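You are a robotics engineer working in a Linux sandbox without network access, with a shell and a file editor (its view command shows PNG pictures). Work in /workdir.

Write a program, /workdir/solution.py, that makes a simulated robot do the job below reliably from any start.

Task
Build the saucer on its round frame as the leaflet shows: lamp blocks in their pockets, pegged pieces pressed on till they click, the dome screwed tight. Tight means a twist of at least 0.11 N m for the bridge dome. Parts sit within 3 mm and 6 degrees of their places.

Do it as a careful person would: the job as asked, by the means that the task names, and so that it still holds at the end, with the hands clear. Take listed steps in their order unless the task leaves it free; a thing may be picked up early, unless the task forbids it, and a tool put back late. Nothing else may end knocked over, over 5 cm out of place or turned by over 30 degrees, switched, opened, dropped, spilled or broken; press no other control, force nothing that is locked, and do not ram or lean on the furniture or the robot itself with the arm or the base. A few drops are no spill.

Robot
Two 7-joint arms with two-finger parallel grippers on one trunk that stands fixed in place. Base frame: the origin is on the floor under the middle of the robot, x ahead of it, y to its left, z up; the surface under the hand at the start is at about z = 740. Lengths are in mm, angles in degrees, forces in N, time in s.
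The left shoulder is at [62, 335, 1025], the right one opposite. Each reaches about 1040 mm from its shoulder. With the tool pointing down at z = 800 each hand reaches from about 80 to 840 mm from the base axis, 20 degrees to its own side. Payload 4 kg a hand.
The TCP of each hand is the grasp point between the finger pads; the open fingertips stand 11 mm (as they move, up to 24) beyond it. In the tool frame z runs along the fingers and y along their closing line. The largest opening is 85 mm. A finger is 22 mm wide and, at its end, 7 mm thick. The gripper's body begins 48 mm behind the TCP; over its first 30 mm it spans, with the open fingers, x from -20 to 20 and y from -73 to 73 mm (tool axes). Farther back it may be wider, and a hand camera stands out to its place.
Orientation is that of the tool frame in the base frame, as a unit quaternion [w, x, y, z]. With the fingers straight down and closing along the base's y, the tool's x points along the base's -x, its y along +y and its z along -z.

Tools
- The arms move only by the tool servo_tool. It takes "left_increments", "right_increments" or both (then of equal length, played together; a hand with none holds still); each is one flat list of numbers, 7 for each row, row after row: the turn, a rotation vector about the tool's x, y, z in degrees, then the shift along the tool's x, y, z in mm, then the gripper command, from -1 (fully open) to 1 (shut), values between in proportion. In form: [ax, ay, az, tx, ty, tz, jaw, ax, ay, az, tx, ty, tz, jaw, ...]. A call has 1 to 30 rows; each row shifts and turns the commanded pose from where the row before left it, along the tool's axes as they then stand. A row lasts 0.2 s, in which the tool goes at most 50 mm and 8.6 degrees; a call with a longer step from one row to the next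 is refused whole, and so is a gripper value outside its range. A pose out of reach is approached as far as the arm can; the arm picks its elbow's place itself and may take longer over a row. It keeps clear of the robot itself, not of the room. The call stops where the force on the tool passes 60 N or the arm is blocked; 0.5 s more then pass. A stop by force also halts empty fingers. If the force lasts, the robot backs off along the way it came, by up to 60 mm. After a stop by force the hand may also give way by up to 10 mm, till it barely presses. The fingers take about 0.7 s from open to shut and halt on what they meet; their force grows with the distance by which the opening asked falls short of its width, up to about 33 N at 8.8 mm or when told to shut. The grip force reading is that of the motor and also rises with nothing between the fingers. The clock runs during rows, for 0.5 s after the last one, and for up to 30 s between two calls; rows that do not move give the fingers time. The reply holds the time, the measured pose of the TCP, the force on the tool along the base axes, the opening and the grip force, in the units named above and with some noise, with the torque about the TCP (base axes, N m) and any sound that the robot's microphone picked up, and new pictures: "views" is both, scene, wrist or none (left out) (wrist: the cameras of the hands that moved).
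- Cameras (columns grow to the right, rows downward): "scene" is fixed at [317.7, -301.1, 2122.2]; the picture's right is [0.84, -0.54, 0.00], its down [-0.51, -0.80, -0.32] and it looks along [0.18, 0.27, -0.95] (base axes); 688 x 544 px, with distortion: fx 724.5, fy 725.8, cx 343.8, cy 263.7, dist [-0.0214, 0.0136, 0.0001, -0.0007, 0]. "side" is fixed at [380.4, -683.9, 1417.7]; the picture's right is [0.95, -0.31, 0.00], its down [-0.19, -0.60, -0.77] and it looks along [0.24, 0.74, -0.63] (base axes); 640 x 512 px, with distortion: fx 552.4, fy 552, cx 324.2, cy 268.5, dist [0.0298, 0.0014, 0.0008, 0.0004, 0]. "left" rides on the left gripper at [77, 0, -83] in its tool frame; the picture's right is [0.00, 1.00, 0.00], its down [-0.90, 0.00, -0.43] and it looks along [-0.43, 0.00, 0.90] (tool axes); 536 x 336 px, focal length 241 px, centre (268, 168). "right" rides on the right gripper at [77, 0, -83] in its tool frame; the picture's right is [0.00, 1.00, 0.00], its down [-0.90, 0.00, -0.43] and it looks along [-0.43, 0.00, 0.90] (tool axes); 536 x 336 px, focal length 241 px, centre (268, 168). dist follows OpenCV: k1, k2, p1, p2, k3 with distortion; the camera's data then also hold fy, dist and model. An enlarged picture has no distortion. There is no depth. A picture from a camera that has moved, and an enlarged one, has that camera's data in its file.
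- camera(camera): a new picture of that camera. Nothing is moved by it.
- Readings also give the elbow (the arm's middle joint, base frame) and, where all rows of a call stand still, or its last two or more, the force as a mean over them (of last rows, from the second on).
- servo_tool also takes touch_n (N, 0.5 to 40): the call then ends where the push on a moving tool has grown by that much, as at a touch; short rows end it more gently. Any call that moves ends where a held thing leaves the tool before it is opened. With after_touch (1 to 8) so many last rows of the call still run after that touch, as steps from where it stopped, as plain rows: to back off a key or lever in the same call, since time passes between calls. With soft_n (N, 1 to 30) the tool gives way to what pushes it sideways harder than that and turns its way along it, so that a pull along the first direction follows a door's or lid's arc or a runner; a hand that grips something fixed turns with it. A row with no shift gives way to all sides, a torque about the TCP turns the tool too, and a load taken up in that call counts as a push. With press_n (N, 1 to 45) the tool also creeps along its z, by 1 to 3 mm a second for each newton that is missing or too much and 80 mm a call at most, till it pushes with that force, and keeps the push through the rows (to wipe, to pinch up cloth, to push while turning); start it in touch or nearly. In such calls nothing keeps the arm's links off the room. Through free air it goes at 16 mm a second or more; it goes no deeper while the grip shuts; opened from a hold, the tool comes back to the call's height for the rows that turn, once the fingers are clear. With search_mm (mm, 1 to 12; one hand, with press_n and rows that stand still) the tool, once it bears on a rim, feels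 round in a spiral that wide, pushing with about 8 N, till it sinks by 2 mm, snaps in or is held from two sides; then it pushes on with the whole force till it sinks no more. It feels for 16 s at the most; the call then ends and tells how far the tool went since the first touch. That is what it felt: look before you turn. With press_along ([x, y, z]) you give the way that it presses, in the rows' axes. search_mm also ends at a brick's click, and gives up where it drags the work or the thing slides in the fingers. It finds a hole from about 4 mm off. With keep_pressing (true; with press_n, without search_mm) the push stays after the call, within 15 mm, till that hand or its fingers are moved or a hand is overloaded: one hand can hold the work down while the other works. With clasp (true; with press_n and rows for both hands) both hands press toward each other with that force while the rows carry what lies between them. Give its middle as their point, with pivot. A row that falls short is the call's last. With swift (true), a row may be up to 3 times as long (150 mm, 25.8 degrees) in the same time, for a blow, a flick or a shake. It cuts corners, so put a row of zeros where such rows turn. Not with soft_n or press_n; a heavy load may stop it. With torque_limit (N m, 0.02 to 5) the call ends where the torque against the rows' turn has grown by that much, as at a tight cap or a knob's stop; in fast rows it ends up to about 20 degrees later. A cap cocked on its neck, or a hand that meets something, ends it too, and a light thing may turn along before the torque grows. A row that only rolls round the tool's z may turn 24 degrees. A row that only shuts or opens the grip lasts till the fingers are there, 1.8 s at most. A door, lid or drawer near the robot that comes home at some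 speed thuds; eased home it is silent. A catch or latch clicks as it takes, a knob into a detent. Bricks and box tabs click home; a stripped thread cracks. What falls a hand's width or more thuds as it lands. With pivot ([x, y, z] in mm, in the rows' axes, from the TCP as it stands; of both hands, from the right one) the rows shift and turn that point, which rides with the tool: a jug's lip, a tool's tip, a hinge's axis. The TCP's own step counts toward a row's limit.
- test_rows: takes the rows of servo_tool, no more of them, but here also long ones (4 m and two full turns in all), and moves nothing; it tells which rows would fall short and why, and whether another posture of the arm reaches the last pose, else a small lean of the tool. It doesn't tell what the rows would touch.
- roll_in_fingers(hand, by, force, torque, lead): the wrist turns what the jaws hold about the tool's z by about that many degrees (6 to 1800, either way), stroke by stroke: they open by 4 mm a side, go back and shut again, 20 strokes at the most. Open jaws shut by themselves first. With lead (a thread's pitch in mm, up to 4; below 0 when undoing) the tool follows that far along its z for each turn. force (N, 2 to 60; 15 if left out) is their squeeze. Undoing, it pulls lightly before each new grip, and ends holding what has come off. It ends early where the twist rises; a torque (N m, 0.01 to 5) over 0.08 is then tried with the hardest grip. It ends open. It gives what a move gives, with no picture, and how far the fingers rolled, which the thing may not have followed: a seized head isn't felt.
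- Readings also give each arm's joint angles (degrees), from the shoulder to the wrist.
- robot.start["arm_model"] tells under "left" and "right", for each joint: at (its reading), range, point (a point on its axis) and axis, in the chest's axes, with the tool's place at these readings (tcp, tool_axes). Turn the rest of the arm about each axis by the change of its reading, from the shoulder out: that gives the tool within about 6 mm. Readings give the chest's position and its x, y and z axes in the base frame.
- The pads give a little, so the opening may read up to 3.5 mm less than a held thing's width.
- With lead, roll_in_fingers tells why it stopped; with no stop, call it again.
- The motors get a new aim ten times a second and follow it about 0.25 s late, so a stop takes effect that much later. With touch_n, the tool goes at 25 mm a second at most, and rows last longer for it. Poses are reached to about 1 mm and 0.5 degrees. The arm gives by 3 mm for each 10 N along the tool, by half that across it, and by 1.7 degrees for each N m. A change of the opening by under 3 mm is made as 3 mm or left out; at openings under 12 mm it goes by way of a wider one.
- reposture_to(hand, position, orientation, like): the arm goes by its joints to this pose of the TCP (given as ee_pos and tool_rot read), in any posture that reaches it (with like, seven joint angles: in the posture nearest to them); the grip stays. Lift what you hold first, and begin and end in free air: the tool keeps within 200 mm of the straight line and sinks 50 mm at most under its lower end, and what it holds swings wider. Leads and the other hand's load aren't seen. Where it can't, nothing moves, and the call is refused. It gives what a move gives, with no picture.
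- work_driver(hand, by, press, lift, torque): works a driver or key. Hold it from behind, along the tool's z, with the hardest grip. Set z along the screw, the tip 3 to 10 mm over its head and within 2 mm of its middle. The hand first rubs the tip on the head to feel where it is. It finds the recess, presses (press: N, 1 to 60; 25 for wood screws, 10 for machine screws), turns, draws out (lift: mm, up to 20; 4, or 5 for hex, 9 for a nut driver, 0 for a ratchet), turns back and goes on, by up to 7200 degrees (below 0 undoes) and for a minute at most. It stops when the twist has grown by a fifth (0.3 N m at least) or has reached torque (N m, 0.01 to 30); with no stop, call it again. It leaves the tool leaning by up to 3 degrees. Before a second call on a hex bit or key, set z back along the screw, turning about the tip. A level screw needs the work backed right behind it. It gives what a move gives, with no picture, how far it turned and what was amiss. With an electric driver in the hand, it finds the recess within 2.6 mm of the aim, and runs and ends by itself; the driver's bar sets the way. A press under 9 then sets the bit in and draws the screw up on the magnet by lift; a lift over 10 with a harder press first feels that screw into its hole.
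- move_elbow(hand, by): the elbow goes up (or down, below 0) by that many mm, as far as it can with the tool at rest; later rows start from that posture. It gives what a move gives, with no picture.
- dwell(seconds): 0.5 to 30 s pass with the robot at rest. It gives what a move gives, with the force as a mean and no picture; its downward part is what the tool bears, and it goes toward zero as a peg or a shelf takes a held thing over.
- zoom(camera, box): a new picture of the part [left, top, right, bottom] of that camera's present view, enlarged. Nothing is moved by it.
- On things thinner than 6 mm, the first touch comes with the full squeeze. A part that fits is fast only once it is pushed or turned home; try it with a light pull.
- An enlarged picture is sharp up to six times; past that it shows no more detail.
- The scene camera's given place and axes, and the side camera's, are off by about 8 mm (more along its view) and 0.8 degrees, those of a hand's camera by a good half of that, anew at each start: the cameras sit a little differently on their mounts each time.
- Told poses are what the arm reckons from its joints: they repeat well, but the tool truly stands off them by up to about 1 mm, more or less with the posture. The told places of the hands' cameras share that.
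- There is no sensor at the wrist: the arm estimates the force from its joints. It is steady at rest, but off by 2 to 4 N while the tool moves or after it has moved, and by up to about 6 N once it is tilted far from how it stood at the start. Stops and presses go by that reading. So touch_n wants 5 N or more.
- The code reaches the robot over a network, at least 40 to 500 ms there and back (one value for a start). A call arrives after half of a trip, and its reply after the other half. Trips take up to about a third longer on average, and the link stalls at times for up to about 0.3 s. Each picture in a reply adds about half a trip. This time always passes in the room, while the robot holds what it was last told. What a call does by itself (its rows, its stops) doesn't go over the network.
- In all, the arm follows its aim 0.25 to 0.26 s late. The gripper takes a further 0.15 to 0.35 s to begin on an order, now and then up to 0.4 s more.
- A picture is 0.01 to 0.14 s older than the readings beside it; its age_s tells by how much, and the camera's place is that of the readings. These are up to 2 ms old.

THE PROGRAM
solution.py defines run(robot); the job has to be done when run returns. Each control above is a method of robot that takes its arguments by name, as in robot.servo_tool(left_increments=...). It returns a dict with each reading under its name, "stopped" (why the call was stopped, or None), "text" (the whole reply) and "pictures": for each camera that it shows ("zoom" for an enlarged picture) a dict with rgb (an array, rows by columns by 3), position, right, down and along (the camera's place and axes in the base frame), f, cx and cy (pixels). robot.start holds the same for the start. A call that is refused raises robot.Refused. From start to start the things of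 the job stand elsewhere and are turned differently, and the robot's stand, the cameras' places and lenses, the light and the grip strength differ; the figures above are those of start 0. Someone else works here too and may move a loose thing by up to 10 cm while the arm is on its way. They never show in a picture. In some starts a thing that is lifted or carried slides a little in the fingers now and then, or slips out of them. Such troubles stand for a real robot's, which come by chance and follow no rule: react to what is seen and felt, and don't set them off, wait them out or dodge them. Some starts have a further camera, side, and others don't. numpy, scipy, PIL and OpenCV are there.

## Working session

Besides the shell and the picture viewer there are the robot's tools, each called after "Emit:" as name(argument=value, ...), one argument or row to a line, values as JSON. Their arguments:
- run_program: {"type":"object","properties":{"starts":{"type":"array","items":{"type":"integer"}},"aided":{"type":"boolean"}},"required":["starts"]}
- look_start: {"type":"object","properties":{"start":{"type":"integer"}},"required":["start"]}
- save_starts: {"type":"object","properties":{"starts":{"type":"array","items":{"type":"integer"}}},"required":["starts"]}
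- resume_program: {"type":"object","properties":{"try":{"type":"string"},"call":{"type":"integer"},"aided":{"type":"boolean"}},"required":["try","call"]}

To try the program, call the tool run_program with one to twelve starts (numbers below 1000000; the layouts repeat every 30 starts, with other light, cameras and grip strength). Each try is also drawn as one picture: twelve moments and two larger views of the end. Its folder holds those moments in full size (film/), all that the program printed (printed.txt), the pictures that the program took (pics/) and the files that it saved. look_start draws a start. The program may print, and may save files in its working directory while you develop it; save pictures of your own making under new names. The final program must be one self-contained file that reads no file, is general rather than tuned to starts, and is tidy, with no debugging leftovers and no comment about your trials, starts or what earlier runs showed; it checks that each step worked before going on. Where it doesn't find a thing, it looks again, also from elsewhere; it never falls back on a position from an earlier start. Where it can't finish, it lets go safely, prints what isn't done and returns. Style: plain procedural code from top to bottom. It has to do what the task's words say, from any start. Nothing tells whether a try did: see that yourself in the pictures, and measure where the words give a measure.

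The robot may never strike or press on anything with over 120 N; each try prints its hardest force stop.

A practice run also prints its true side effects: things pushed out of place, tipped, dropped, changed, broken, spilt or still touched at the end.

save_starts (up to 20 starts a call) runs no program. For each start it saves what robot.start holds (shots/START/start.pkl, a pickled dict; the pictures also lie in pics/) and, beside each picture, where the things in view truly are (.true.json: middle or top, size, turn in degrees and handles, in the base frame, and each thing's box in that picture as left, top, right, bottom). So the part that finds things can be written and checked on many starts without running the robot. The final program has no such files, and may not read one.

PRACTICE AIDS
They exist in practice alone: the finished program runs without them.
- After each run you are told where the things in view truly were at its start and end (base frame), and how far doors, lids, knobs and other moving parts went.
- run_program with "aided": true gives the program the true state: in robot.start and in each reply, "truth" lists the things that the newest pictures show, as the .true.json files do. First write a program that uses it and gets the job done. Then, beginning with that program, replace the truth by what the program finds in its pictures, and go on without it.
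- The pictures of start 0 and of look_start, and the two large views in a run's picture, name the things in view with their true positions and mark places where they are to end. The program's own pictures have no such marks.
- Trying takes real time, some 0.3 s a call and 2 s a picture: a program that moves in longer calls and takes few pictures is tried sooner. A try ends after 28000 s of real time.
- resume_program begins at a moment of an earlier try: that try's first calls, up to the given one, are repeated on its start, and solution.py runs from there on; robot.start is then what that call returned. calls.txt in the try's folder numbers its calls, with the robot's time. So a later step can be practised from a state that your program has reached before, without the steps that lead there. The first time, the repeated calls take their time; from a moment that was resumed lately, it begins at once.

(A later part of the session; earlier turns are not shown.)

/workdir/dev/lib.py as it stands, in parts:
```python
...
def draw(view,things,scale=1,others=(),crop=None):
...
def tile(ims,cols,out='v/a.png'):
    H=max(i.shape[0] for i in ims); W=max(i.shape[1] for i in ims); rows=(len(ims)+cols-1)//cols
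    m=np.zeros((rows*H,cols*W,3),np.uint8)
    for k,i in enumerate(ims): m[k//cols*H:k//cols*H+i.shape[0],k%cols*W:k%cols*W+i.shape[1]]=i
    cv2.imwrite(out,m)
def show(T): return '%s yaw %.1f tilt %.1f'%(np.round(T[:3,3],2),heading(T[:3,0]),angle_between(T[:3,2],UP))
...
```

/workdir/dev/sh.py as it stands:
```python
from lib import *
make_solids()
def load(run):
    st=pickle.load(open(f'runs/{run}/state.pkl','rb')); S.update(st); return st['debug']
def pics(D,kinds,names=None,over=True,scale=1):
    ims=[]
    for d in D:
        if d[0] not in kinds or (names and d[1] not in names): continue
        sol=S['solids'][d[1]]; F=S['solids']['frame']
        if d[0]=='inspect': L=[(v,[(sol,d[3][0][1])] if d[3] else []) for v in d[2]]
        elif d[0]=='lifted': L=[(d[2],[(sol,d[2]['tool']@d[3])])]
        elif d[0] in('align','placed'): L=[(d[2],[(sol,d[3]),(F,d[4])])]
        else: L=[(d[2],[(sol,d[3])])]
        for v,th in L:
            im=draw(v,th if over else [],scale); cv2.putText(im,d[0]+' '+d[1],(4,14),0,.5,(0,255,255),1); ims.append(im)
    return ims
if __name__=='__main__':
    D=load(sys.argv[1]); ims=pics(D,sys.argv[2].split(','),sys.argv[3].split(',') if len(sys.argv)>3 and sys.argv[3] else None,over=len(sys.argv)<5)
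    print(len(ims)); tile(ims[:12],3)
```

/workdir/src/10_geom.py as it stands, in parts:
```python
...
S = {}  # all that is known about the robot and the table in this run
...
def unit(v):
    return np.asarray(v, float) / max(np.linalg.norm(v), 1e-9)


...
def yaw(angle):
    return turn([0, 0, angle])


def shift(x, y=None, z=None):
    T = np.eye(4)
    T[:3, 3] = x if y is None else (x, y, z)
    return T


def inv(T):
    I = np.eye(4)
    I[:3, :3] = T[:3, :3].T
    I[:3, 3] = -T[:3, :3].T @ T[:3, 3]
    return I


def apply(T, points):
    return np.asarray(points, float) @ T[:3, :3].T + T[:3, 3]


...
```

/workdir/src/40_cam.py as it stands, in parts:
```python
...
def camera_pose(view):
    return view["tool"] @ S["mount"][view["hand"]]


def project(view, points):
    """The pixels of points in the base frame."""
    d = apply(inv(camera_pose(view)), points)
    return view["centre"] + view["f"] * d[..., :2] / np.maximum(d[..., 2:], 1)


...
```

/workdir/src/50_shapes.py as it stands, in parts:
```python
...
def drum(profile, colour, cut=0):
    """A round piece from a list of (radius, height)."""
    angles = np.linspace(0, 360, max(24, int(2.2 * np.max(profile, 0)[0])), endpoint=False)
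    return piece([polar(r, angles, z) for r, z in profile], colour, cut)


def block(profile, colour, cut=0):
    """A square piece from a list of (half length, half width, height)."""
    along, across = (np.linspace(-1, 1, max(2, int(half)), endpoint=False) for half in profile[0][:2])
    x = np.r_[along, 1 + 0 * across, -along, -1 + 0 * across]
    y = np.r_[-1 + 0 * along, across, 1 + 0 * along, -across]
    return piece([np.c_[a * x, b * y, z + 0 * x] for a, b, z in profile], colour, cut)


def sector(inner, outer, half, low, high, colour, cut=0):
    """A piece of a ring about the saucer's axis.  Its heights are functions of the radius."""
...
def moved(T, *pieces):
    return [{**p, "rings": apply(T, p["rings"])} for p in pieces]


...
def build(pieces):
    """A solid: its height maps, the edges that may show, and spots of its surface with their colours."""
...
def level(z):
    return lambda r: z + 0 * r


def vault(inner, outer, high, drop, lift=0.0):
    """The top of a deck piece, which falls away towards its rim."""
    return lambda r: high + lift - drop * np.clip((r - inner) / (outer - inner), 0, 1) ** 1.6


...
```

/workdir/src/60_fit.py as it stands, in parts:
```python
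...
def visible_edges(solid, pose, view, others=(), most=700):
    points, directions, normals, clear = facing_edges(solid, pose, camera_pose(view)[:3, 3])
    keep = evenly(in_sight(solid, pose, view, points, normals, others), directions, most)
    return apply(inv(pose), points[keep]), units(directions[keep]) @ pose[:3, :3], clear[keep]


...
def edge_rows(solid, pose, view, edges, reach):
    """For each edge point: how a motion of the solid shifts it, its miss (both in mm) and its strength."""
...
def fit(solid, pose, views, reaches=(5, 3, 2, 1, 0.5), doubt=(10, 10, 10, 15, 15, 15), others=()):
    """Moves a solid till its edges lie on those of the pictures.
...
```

View /workdir/v/a.png

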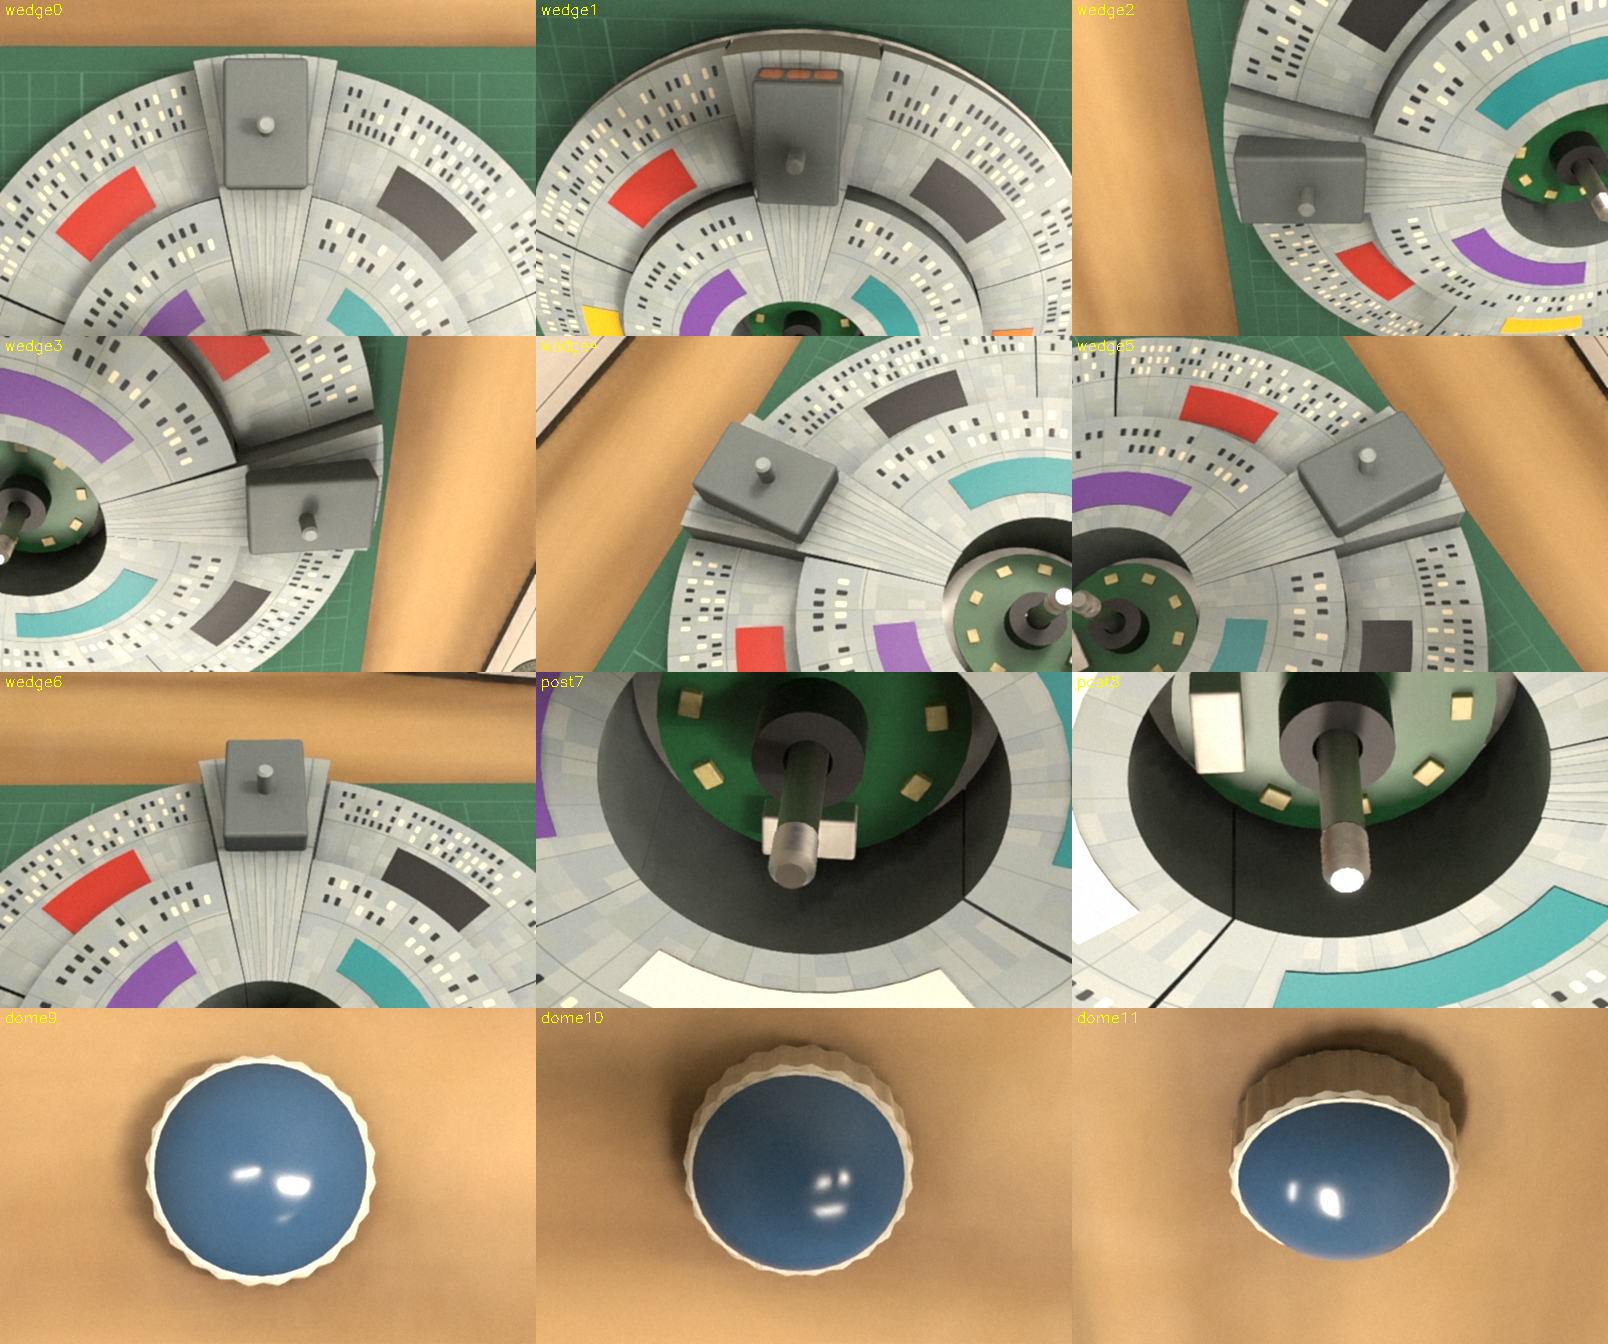

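View /workdir/v/b.png

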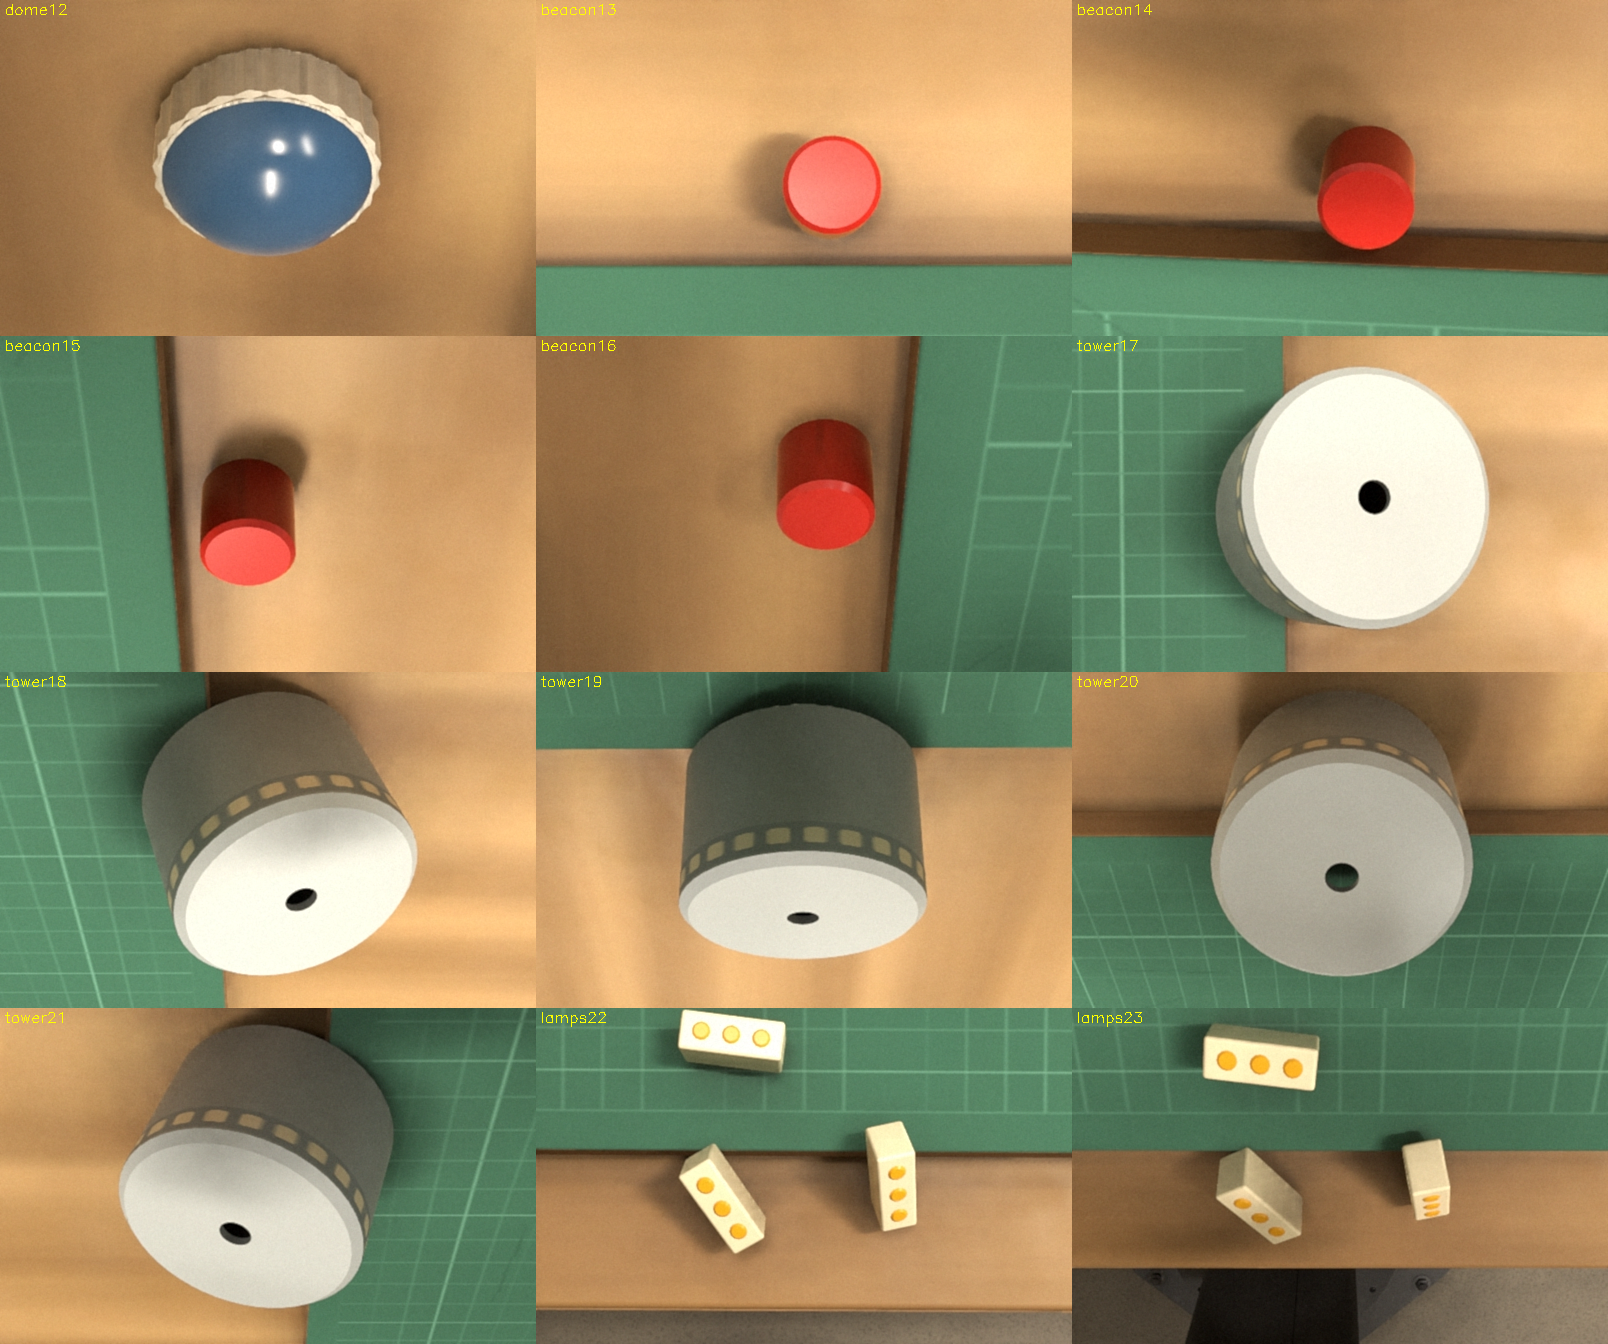

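```bash
cd /workdir/dev && cat > pf.py <<'E'
from sh import *
def pfit(make, p, pose, views, steps=(1,.5,.25,.12), others=(), free=True, doubt=(3,3,3,3,3,3)):
    p=dict(p)
    def score(p,pose):
        s=build(make(**p))
        if free: pose=fit(s,pose,views,(1,.5),doubt,others)[0]
        tot=0;n=0
        for v in views:
            e=visible_edges(s,pose,v,others)
            J,m,st,px=edge_rows(s,pose,v,e,1.5)
            tot+=(np.minimum(1.6*st,1)*(.5*np.exp(-(m/.25)**2)+.5*np.exp(-(m/.8)**2))*e[2]).sum(); n+=e[2].sum()
        return tot/n,pose
    best,pose=score(p,pose); print('start',best)
    for st in steps:
        for rep in range(2):
            for k in p:
                for d in (st,-st):
                    while True:
                        q={**p,k:p[k]+d}
                        try: s,po=score(q,pose)
                        except Exception as e: break
                        if s>best+2e-4: best,p,pose=s,q,po
                        else: break
        print(st,round(best,3),{k:round(v,2) for k,v in p.items()},show(pose))
    return p,pose
def tri(obs):
    A=np.zeros((3,3));b=np.zeros(3)
    for v,uv in obs:
        c=camera_pose(v); d=unit(c[:3,:3]@np.r_[(np.array(uv)-v['centre'])/v['f'],1]); M=np.eye(3)-np.outer(d,d); A+=M; b+=M@c[:3,3]
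    p=np.linalg.solve(A,b); return p,[np.round(np.linalg.norm(project(v,p)-uv),1) for v,uv in obs]
E
cat > t10.py <<'E'
from pf import *
D=load('014_start11'); V=[v for n,v in D]
W=S['frame']@shift(0,0,8)
p,e=tri(list(zip(V[:7],[(266,125),(259,163),(235,209),(310,199),(227,129),(296,119),(265,99)]))); print(apply(inv(W),p),e, 8*np.linalg.norm(p-camera_pose(V[0])[:3,3])/V[0]['f'])
p,e=tri(list(zip(V[7:9],[(255,204),(274,208)]))); print(apply(inv(S['frame']),p),e)
def mk(x0,x1,w,top,px,pr,pt,high,drop,ri,ro,half,ch):
    t=28,117,high,drop
    return [sector(ri,ro,half,level(0),vault(*t),"grey")]+moved(shift((x0+x1)/2,0,0),block([((x1-x0)/2,w,20),((x1-x0)/2,w,top)],"grey"))+moved(shift(px,0,0),drum([(pr,top),(pr,pt-ch),(pr-ch,pt)],"grey"))
P=dict(x0=72,x1=112,w=13,top=33,px=92,pr=2.5,pt=41,high=28,drop=8,ri=28,ro=117,half=11.5,ch=.5)
P,pose=pfit(mk,P,W,V[:7],steps=(.5,.25,.12),doubt=(.5,.5,.5,.1,.1,.3))
print(inv(W)@pose)
s=build(mk(**P)); tile([draw(v,[(s,pose)],1.5) for v in V[:6]],2)
E
time python3 t10.py
```

```text
[89.88  0.15 41.87] [np.float64(0.8), np.float64(2.5), np.float64(1.5), np.float64(1.6), np.float64(1.0), np.float64(0.6), np.float64(0.6)] 2.353982469752419
[ 0.05  0.07 52.99] [np.float64(1.8), np.float64(1.8)]
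start 0.6121018685221222
0.5 0.678 {'x0': 72, 'x1': 112, 'w': 13, 'top': 33, 'px': 90.5, 'pr': 0.0, 'pt': 41, 'high': 28, 'drop': 8, 'ri': 28, 'ro': 117, 'half': 11.5, 'ch': -0.5} [568.96   9.93 757.23] yaw 0.2 tilt 0.1
0.25 0.699 {'x0': 72, 'x1': 111.75, 'w': 12.75, 'top': 33.5, 'px': 90.5, 'pr': 0.0, 'pt': 40.75, 'high': 28, 'drop': 8, 'ri': 28.25, 'ro': 117, 'half': 11.5, 'ch': -0.75} [568.96  10.   757.18] yaw 0.1 tilt 0.2
0.12 0.718 {'x0': 72.12, 'x1': 111.75, 'w': 12.87, 'top': 33.38, 'px': 90.5, 'pr': 0.0, 'pt': 40.75, 'high': 28, 'drop': 8, 'ri': 28.13, 'ro': 117.0, 'half': 11.62, 'ch': -0.87} [569.     9.89 757.17] yaw 0.2 tilt 0.2
[[ 1.   -0.   -0.   -0.05]
 [ 0.    1.   -0.    0.39]
 [ 0.    0.    1.   -0.34]
 [ 0.    0.    0.    1.  ]]
real	0m13.849s
user	0m13.771s
sys	0m0.111s
```

View /workdir/v/a.png

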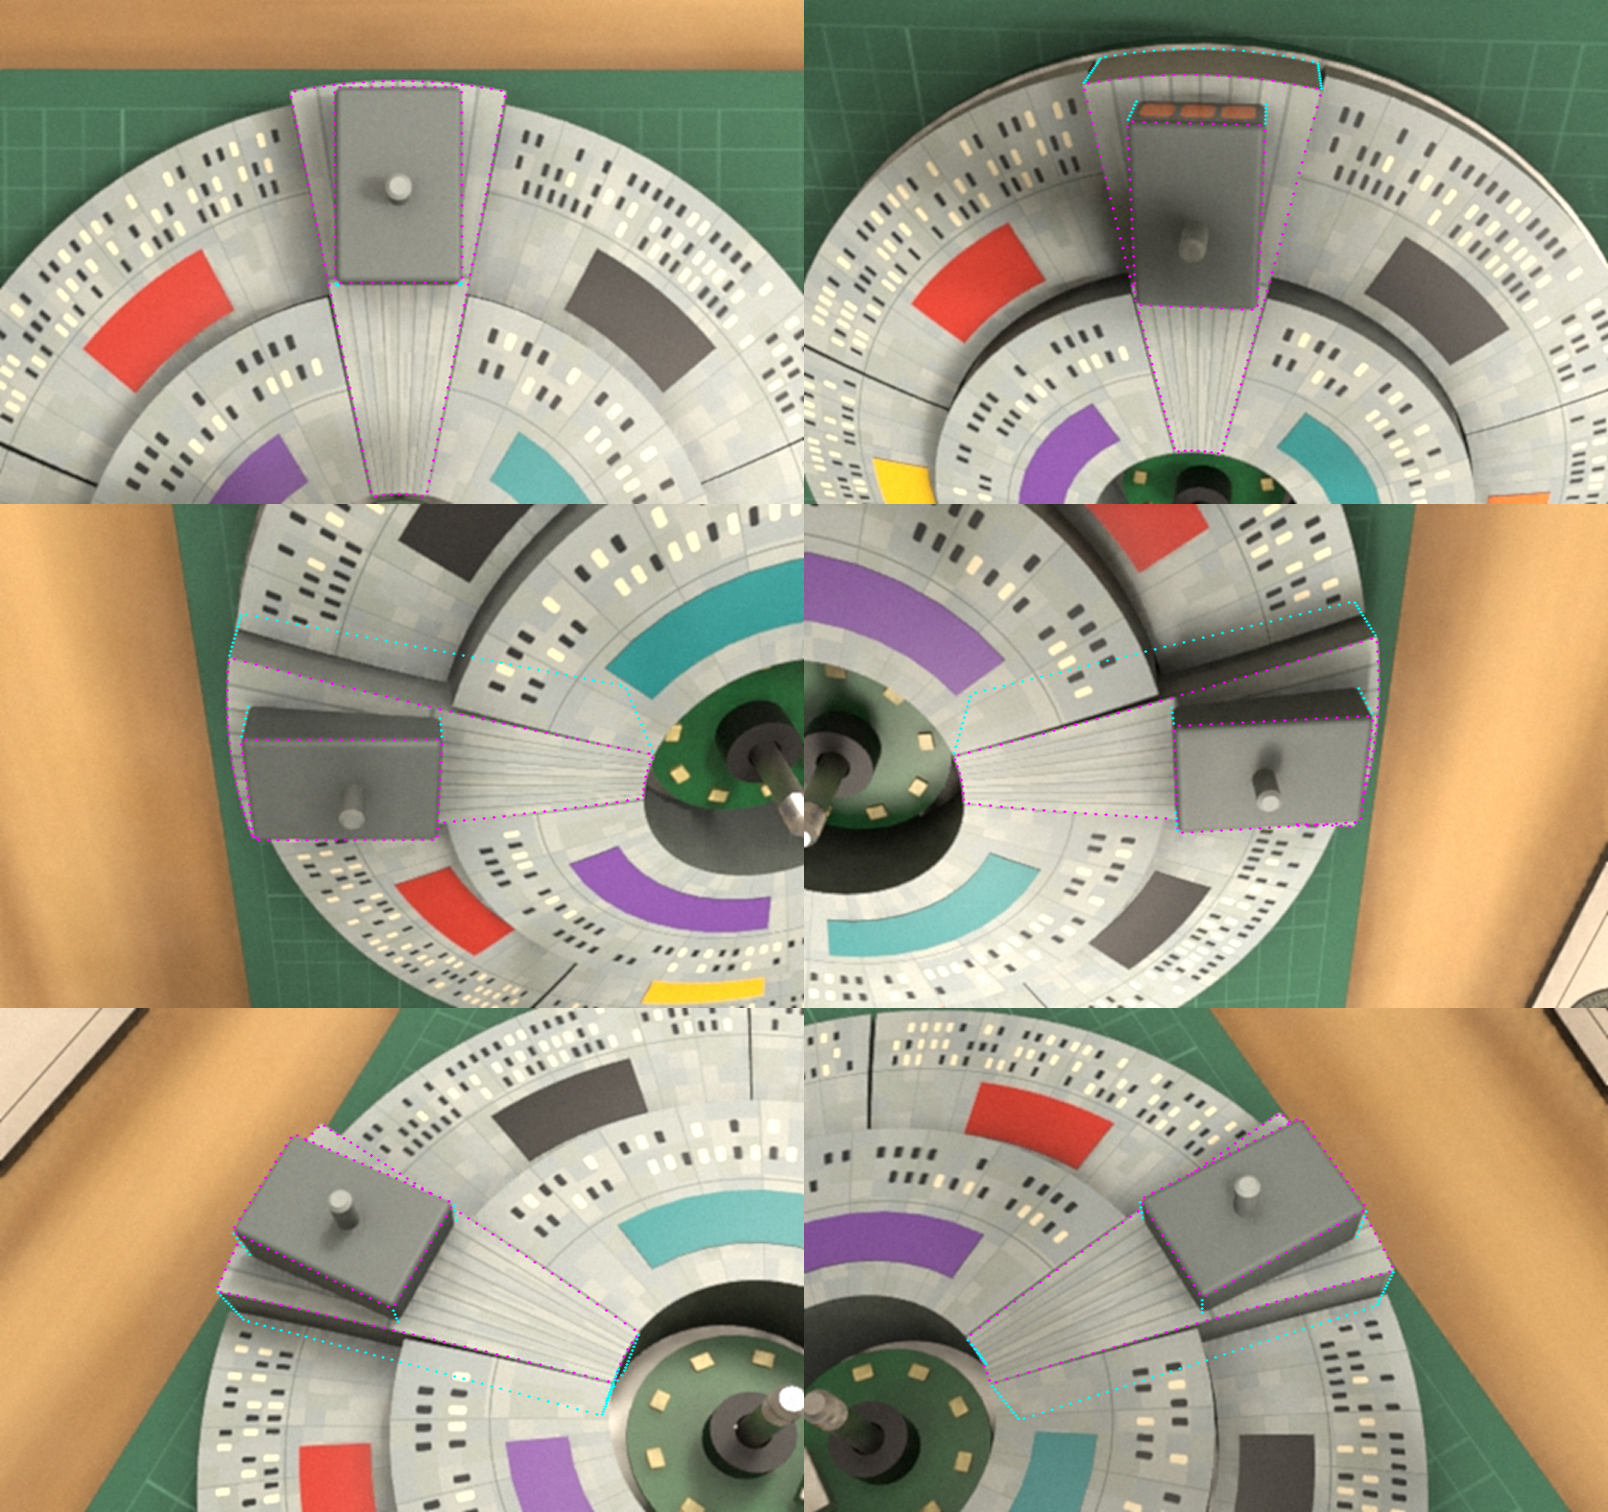

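```bash
cd /workdir/dev && cat > t11.py <<'E'
from pf import *
D=load('014_start11'); V=[v for n,v in D]
ims=[]
def dome(r,h,rc,zc,hc):
    cap=[(rc*np.cos(a),zc+hc*np.sin(a)) for a in np.radians(np.arange(0,90,10))]
    return [drum([(r,0),(r,h),(rc+.2,zc)],"metal"),drum(cap,"dome")]
def dome2(r,h,rc,zc,hc):
    R=(rc*rc+hc*hc)/2/hc; A=np.arcsin(min(rc/R,1))
    cap=[(R*np.sin(a),zc+hc-R+R*np.cos(a)) for a in np.linspace(A,.08,8)]
    return [drum([(r,0),(r,h),(rc+.2,zc)],"metal"),drum(cap,"dome")]
for mk in (dome,dome2):
    P=dict(r=16.5,h=10.5,rc=15,zc=11.5,hc=7)
    s=build(mk(**P)); pose=fit(s,shift(747.5,-304.7,739.5),V[9:13],doubt=(5,5,3,.2,.2,.1))[0]
    P,pose=pfit(mk,P,pose,V[9:13],steps=(.5,.25),doubt=(1,1,1,.1,.1,.1))
    s=build(mk(**P)); ims+=[draw(v,[(s,pose)],1) for v in V[10:13]]
def beacon(r,h,c,ch): return [drum([(r,0),(r,h-ch),(r-c,h)],"red")]
P=dict(r=6.8,h=13,c=.8,ch=.8)
p,e=tri([(V[13],(296,185)),(V[15],(248,220)),(V[16],(289,180))]); print(p,e)
s=build(beacon(**P)); pose=fit(s,shift(p-[0,0,13]),V[13:17],doubt=(5,5,3,.2,.2,.1))[0]
P,pose=pfit(beacon,P,pose,V[13:17],steps=(.5,.25,.12),doubt=(1,1,1,.1,.1,.1))
s=build(beacon(**P)); ims+=[draw(v,[(s,pose)],1) for v in V[14:17]]
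def tower(r,h,c,ch,hole): return [drum([(r,0),(r,h-ch),(r-c,h)],"grey"),drum([(hole,0),(hole,h)],"black",1)]
P=dict(r=27,h=36.7,c=1.8,ch=2,hole=3.4)
th=[t for t in S['loose'] if t['name']=='tower'][0]
s=build(tower(**P)); pose=fit(s,th['pose'],V[17:22],(8,5,3,2,1,.5))[0]
P,pose=pfit(tower,P,pose,V[17:22],steps=(.5,.25,.12),doubt=(1,1,1,1,1,.1))
s=build(tower(**P)); ims+=[draw(v,[(s,pose)],1) for v in V[18:21]]
tile(ims,3)
def lamp(a,b,h,x,r,t):
    pieces=[block([(a,b,0),(a,b,h)],"cream")]
    for xx in (-x,0,x): pieces+=moved(shift(xx,0,0),drum([(r,h),(r,h+t)],"amber"))
    return pieces
P=dict(a=12,b=4.5,h=12,x=7,r=2.1,t=.6)
s=build(lamp(**P)); pose=fit(s,shift(403,-43,749.5)@yaw(83),V[27:31],doubt=(5,5,3,.2,.2,5))[0]
P,pose=pfit(lamp,P,pose,V[27:31],steps=(.25,.12),doubt=(1,1,1,.1,.1,1))
E
time python3 t11.py
```

```text
start 0.595285227895653
0.5 0.708 {'r': 16.0, 'h': 11.5, 'rc': 15, 'zc': 11.5, 'hc': 8.0} [ 747.31 -304.57  737.14] yaw -0.0 tilt 0.0
0.25 0.712 {'r': 16.0, 'h': 11.5, 'rc': 15, 'zc': 11.5, 'hc': 7.75} [ 747.31 -304.57  737.19] yaw -0.0 tilt 0.0
start 0.6295234026084325
0.5 0.693 {'r': 16.0, 'h': 10.0, 'rc': 15, 'zc': 12.0, 'hc': 7} [ 747.43 -304.42  738.08] yaw -0.0 tilt 0.0
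0.25 0.702 {'r': 16.0, 'h': 10.0, 'rc': 15.25, 'zc': 12.25, 'hc': 6.75} [ 747.48 -304.32  738.1 ] yaw -0.0 tilt 0.0
[ 708.33 -209.61  752.34] [np.float64(2.9), np.float64(2.3), np.float64(0.6)]
start 0.7142892950885469
0.5 0.836 {'r': 6.8, 'h': 12.5, 'c': 0.8, 'ch': 0.3} [ 708.47 -209.44  739.69] yaw 0.0 tilt 0.0
0.25 0.836 {'r': 6.8, 'h': 12.5, 'c': 0.8, 'ch': 0.3} [ 708.47 -209.44  739.69] yaw 0.0 tilt 0.0
0.12 0.836 {'r': 6.8, 'h': 12.5, 'c': 0.8, 'ch': 0.3} [ 708.47 -209.44  739.69] yaw 0.0 tilt 0.0
start 0.790029948737533
0.5 0.801 {'r': 27, 'h': 36.2, 'c': 1.8, 'ch': 2, 'hole': 3.4} [ 516.91 -420.16  747.63] yaw 0.3 tilt 16.3
0.25 0.839 {'r': 27, 'h': 35.95, 'c': 2.05, 'ch': 2, 'hole': 3.4} [ 516.87 -420.3   747.87] yaw 0.3 tilt 16.2
0.12 0.84 {'r': 27, 'h': 36.07, 'c': 2.05, 'ch': 2, 'hole': 3.4} [ 516.87 -420.28  747.75] yaw 0.3 tilt 16.2
start 0.84035845920623
0.25 0.868 {'a': 12, 'b': 4.5, 'h': 11.75, 'x': 7, 'r': 2.1, 't': 0.35} [402.43 -43.68 749.95] yaw 83.2 tilt 0.0
0.12 0.869 {'a': 12, 'b': 4.38, 'h': 11.75, 'x': 7, 'r': 2.1, 't': 0.35} [402.43 -43.68 750.02] yaw 83.2 tilt 0.0
real	0m10.672s
user	0m10.622s
sys	0m0.147s
```

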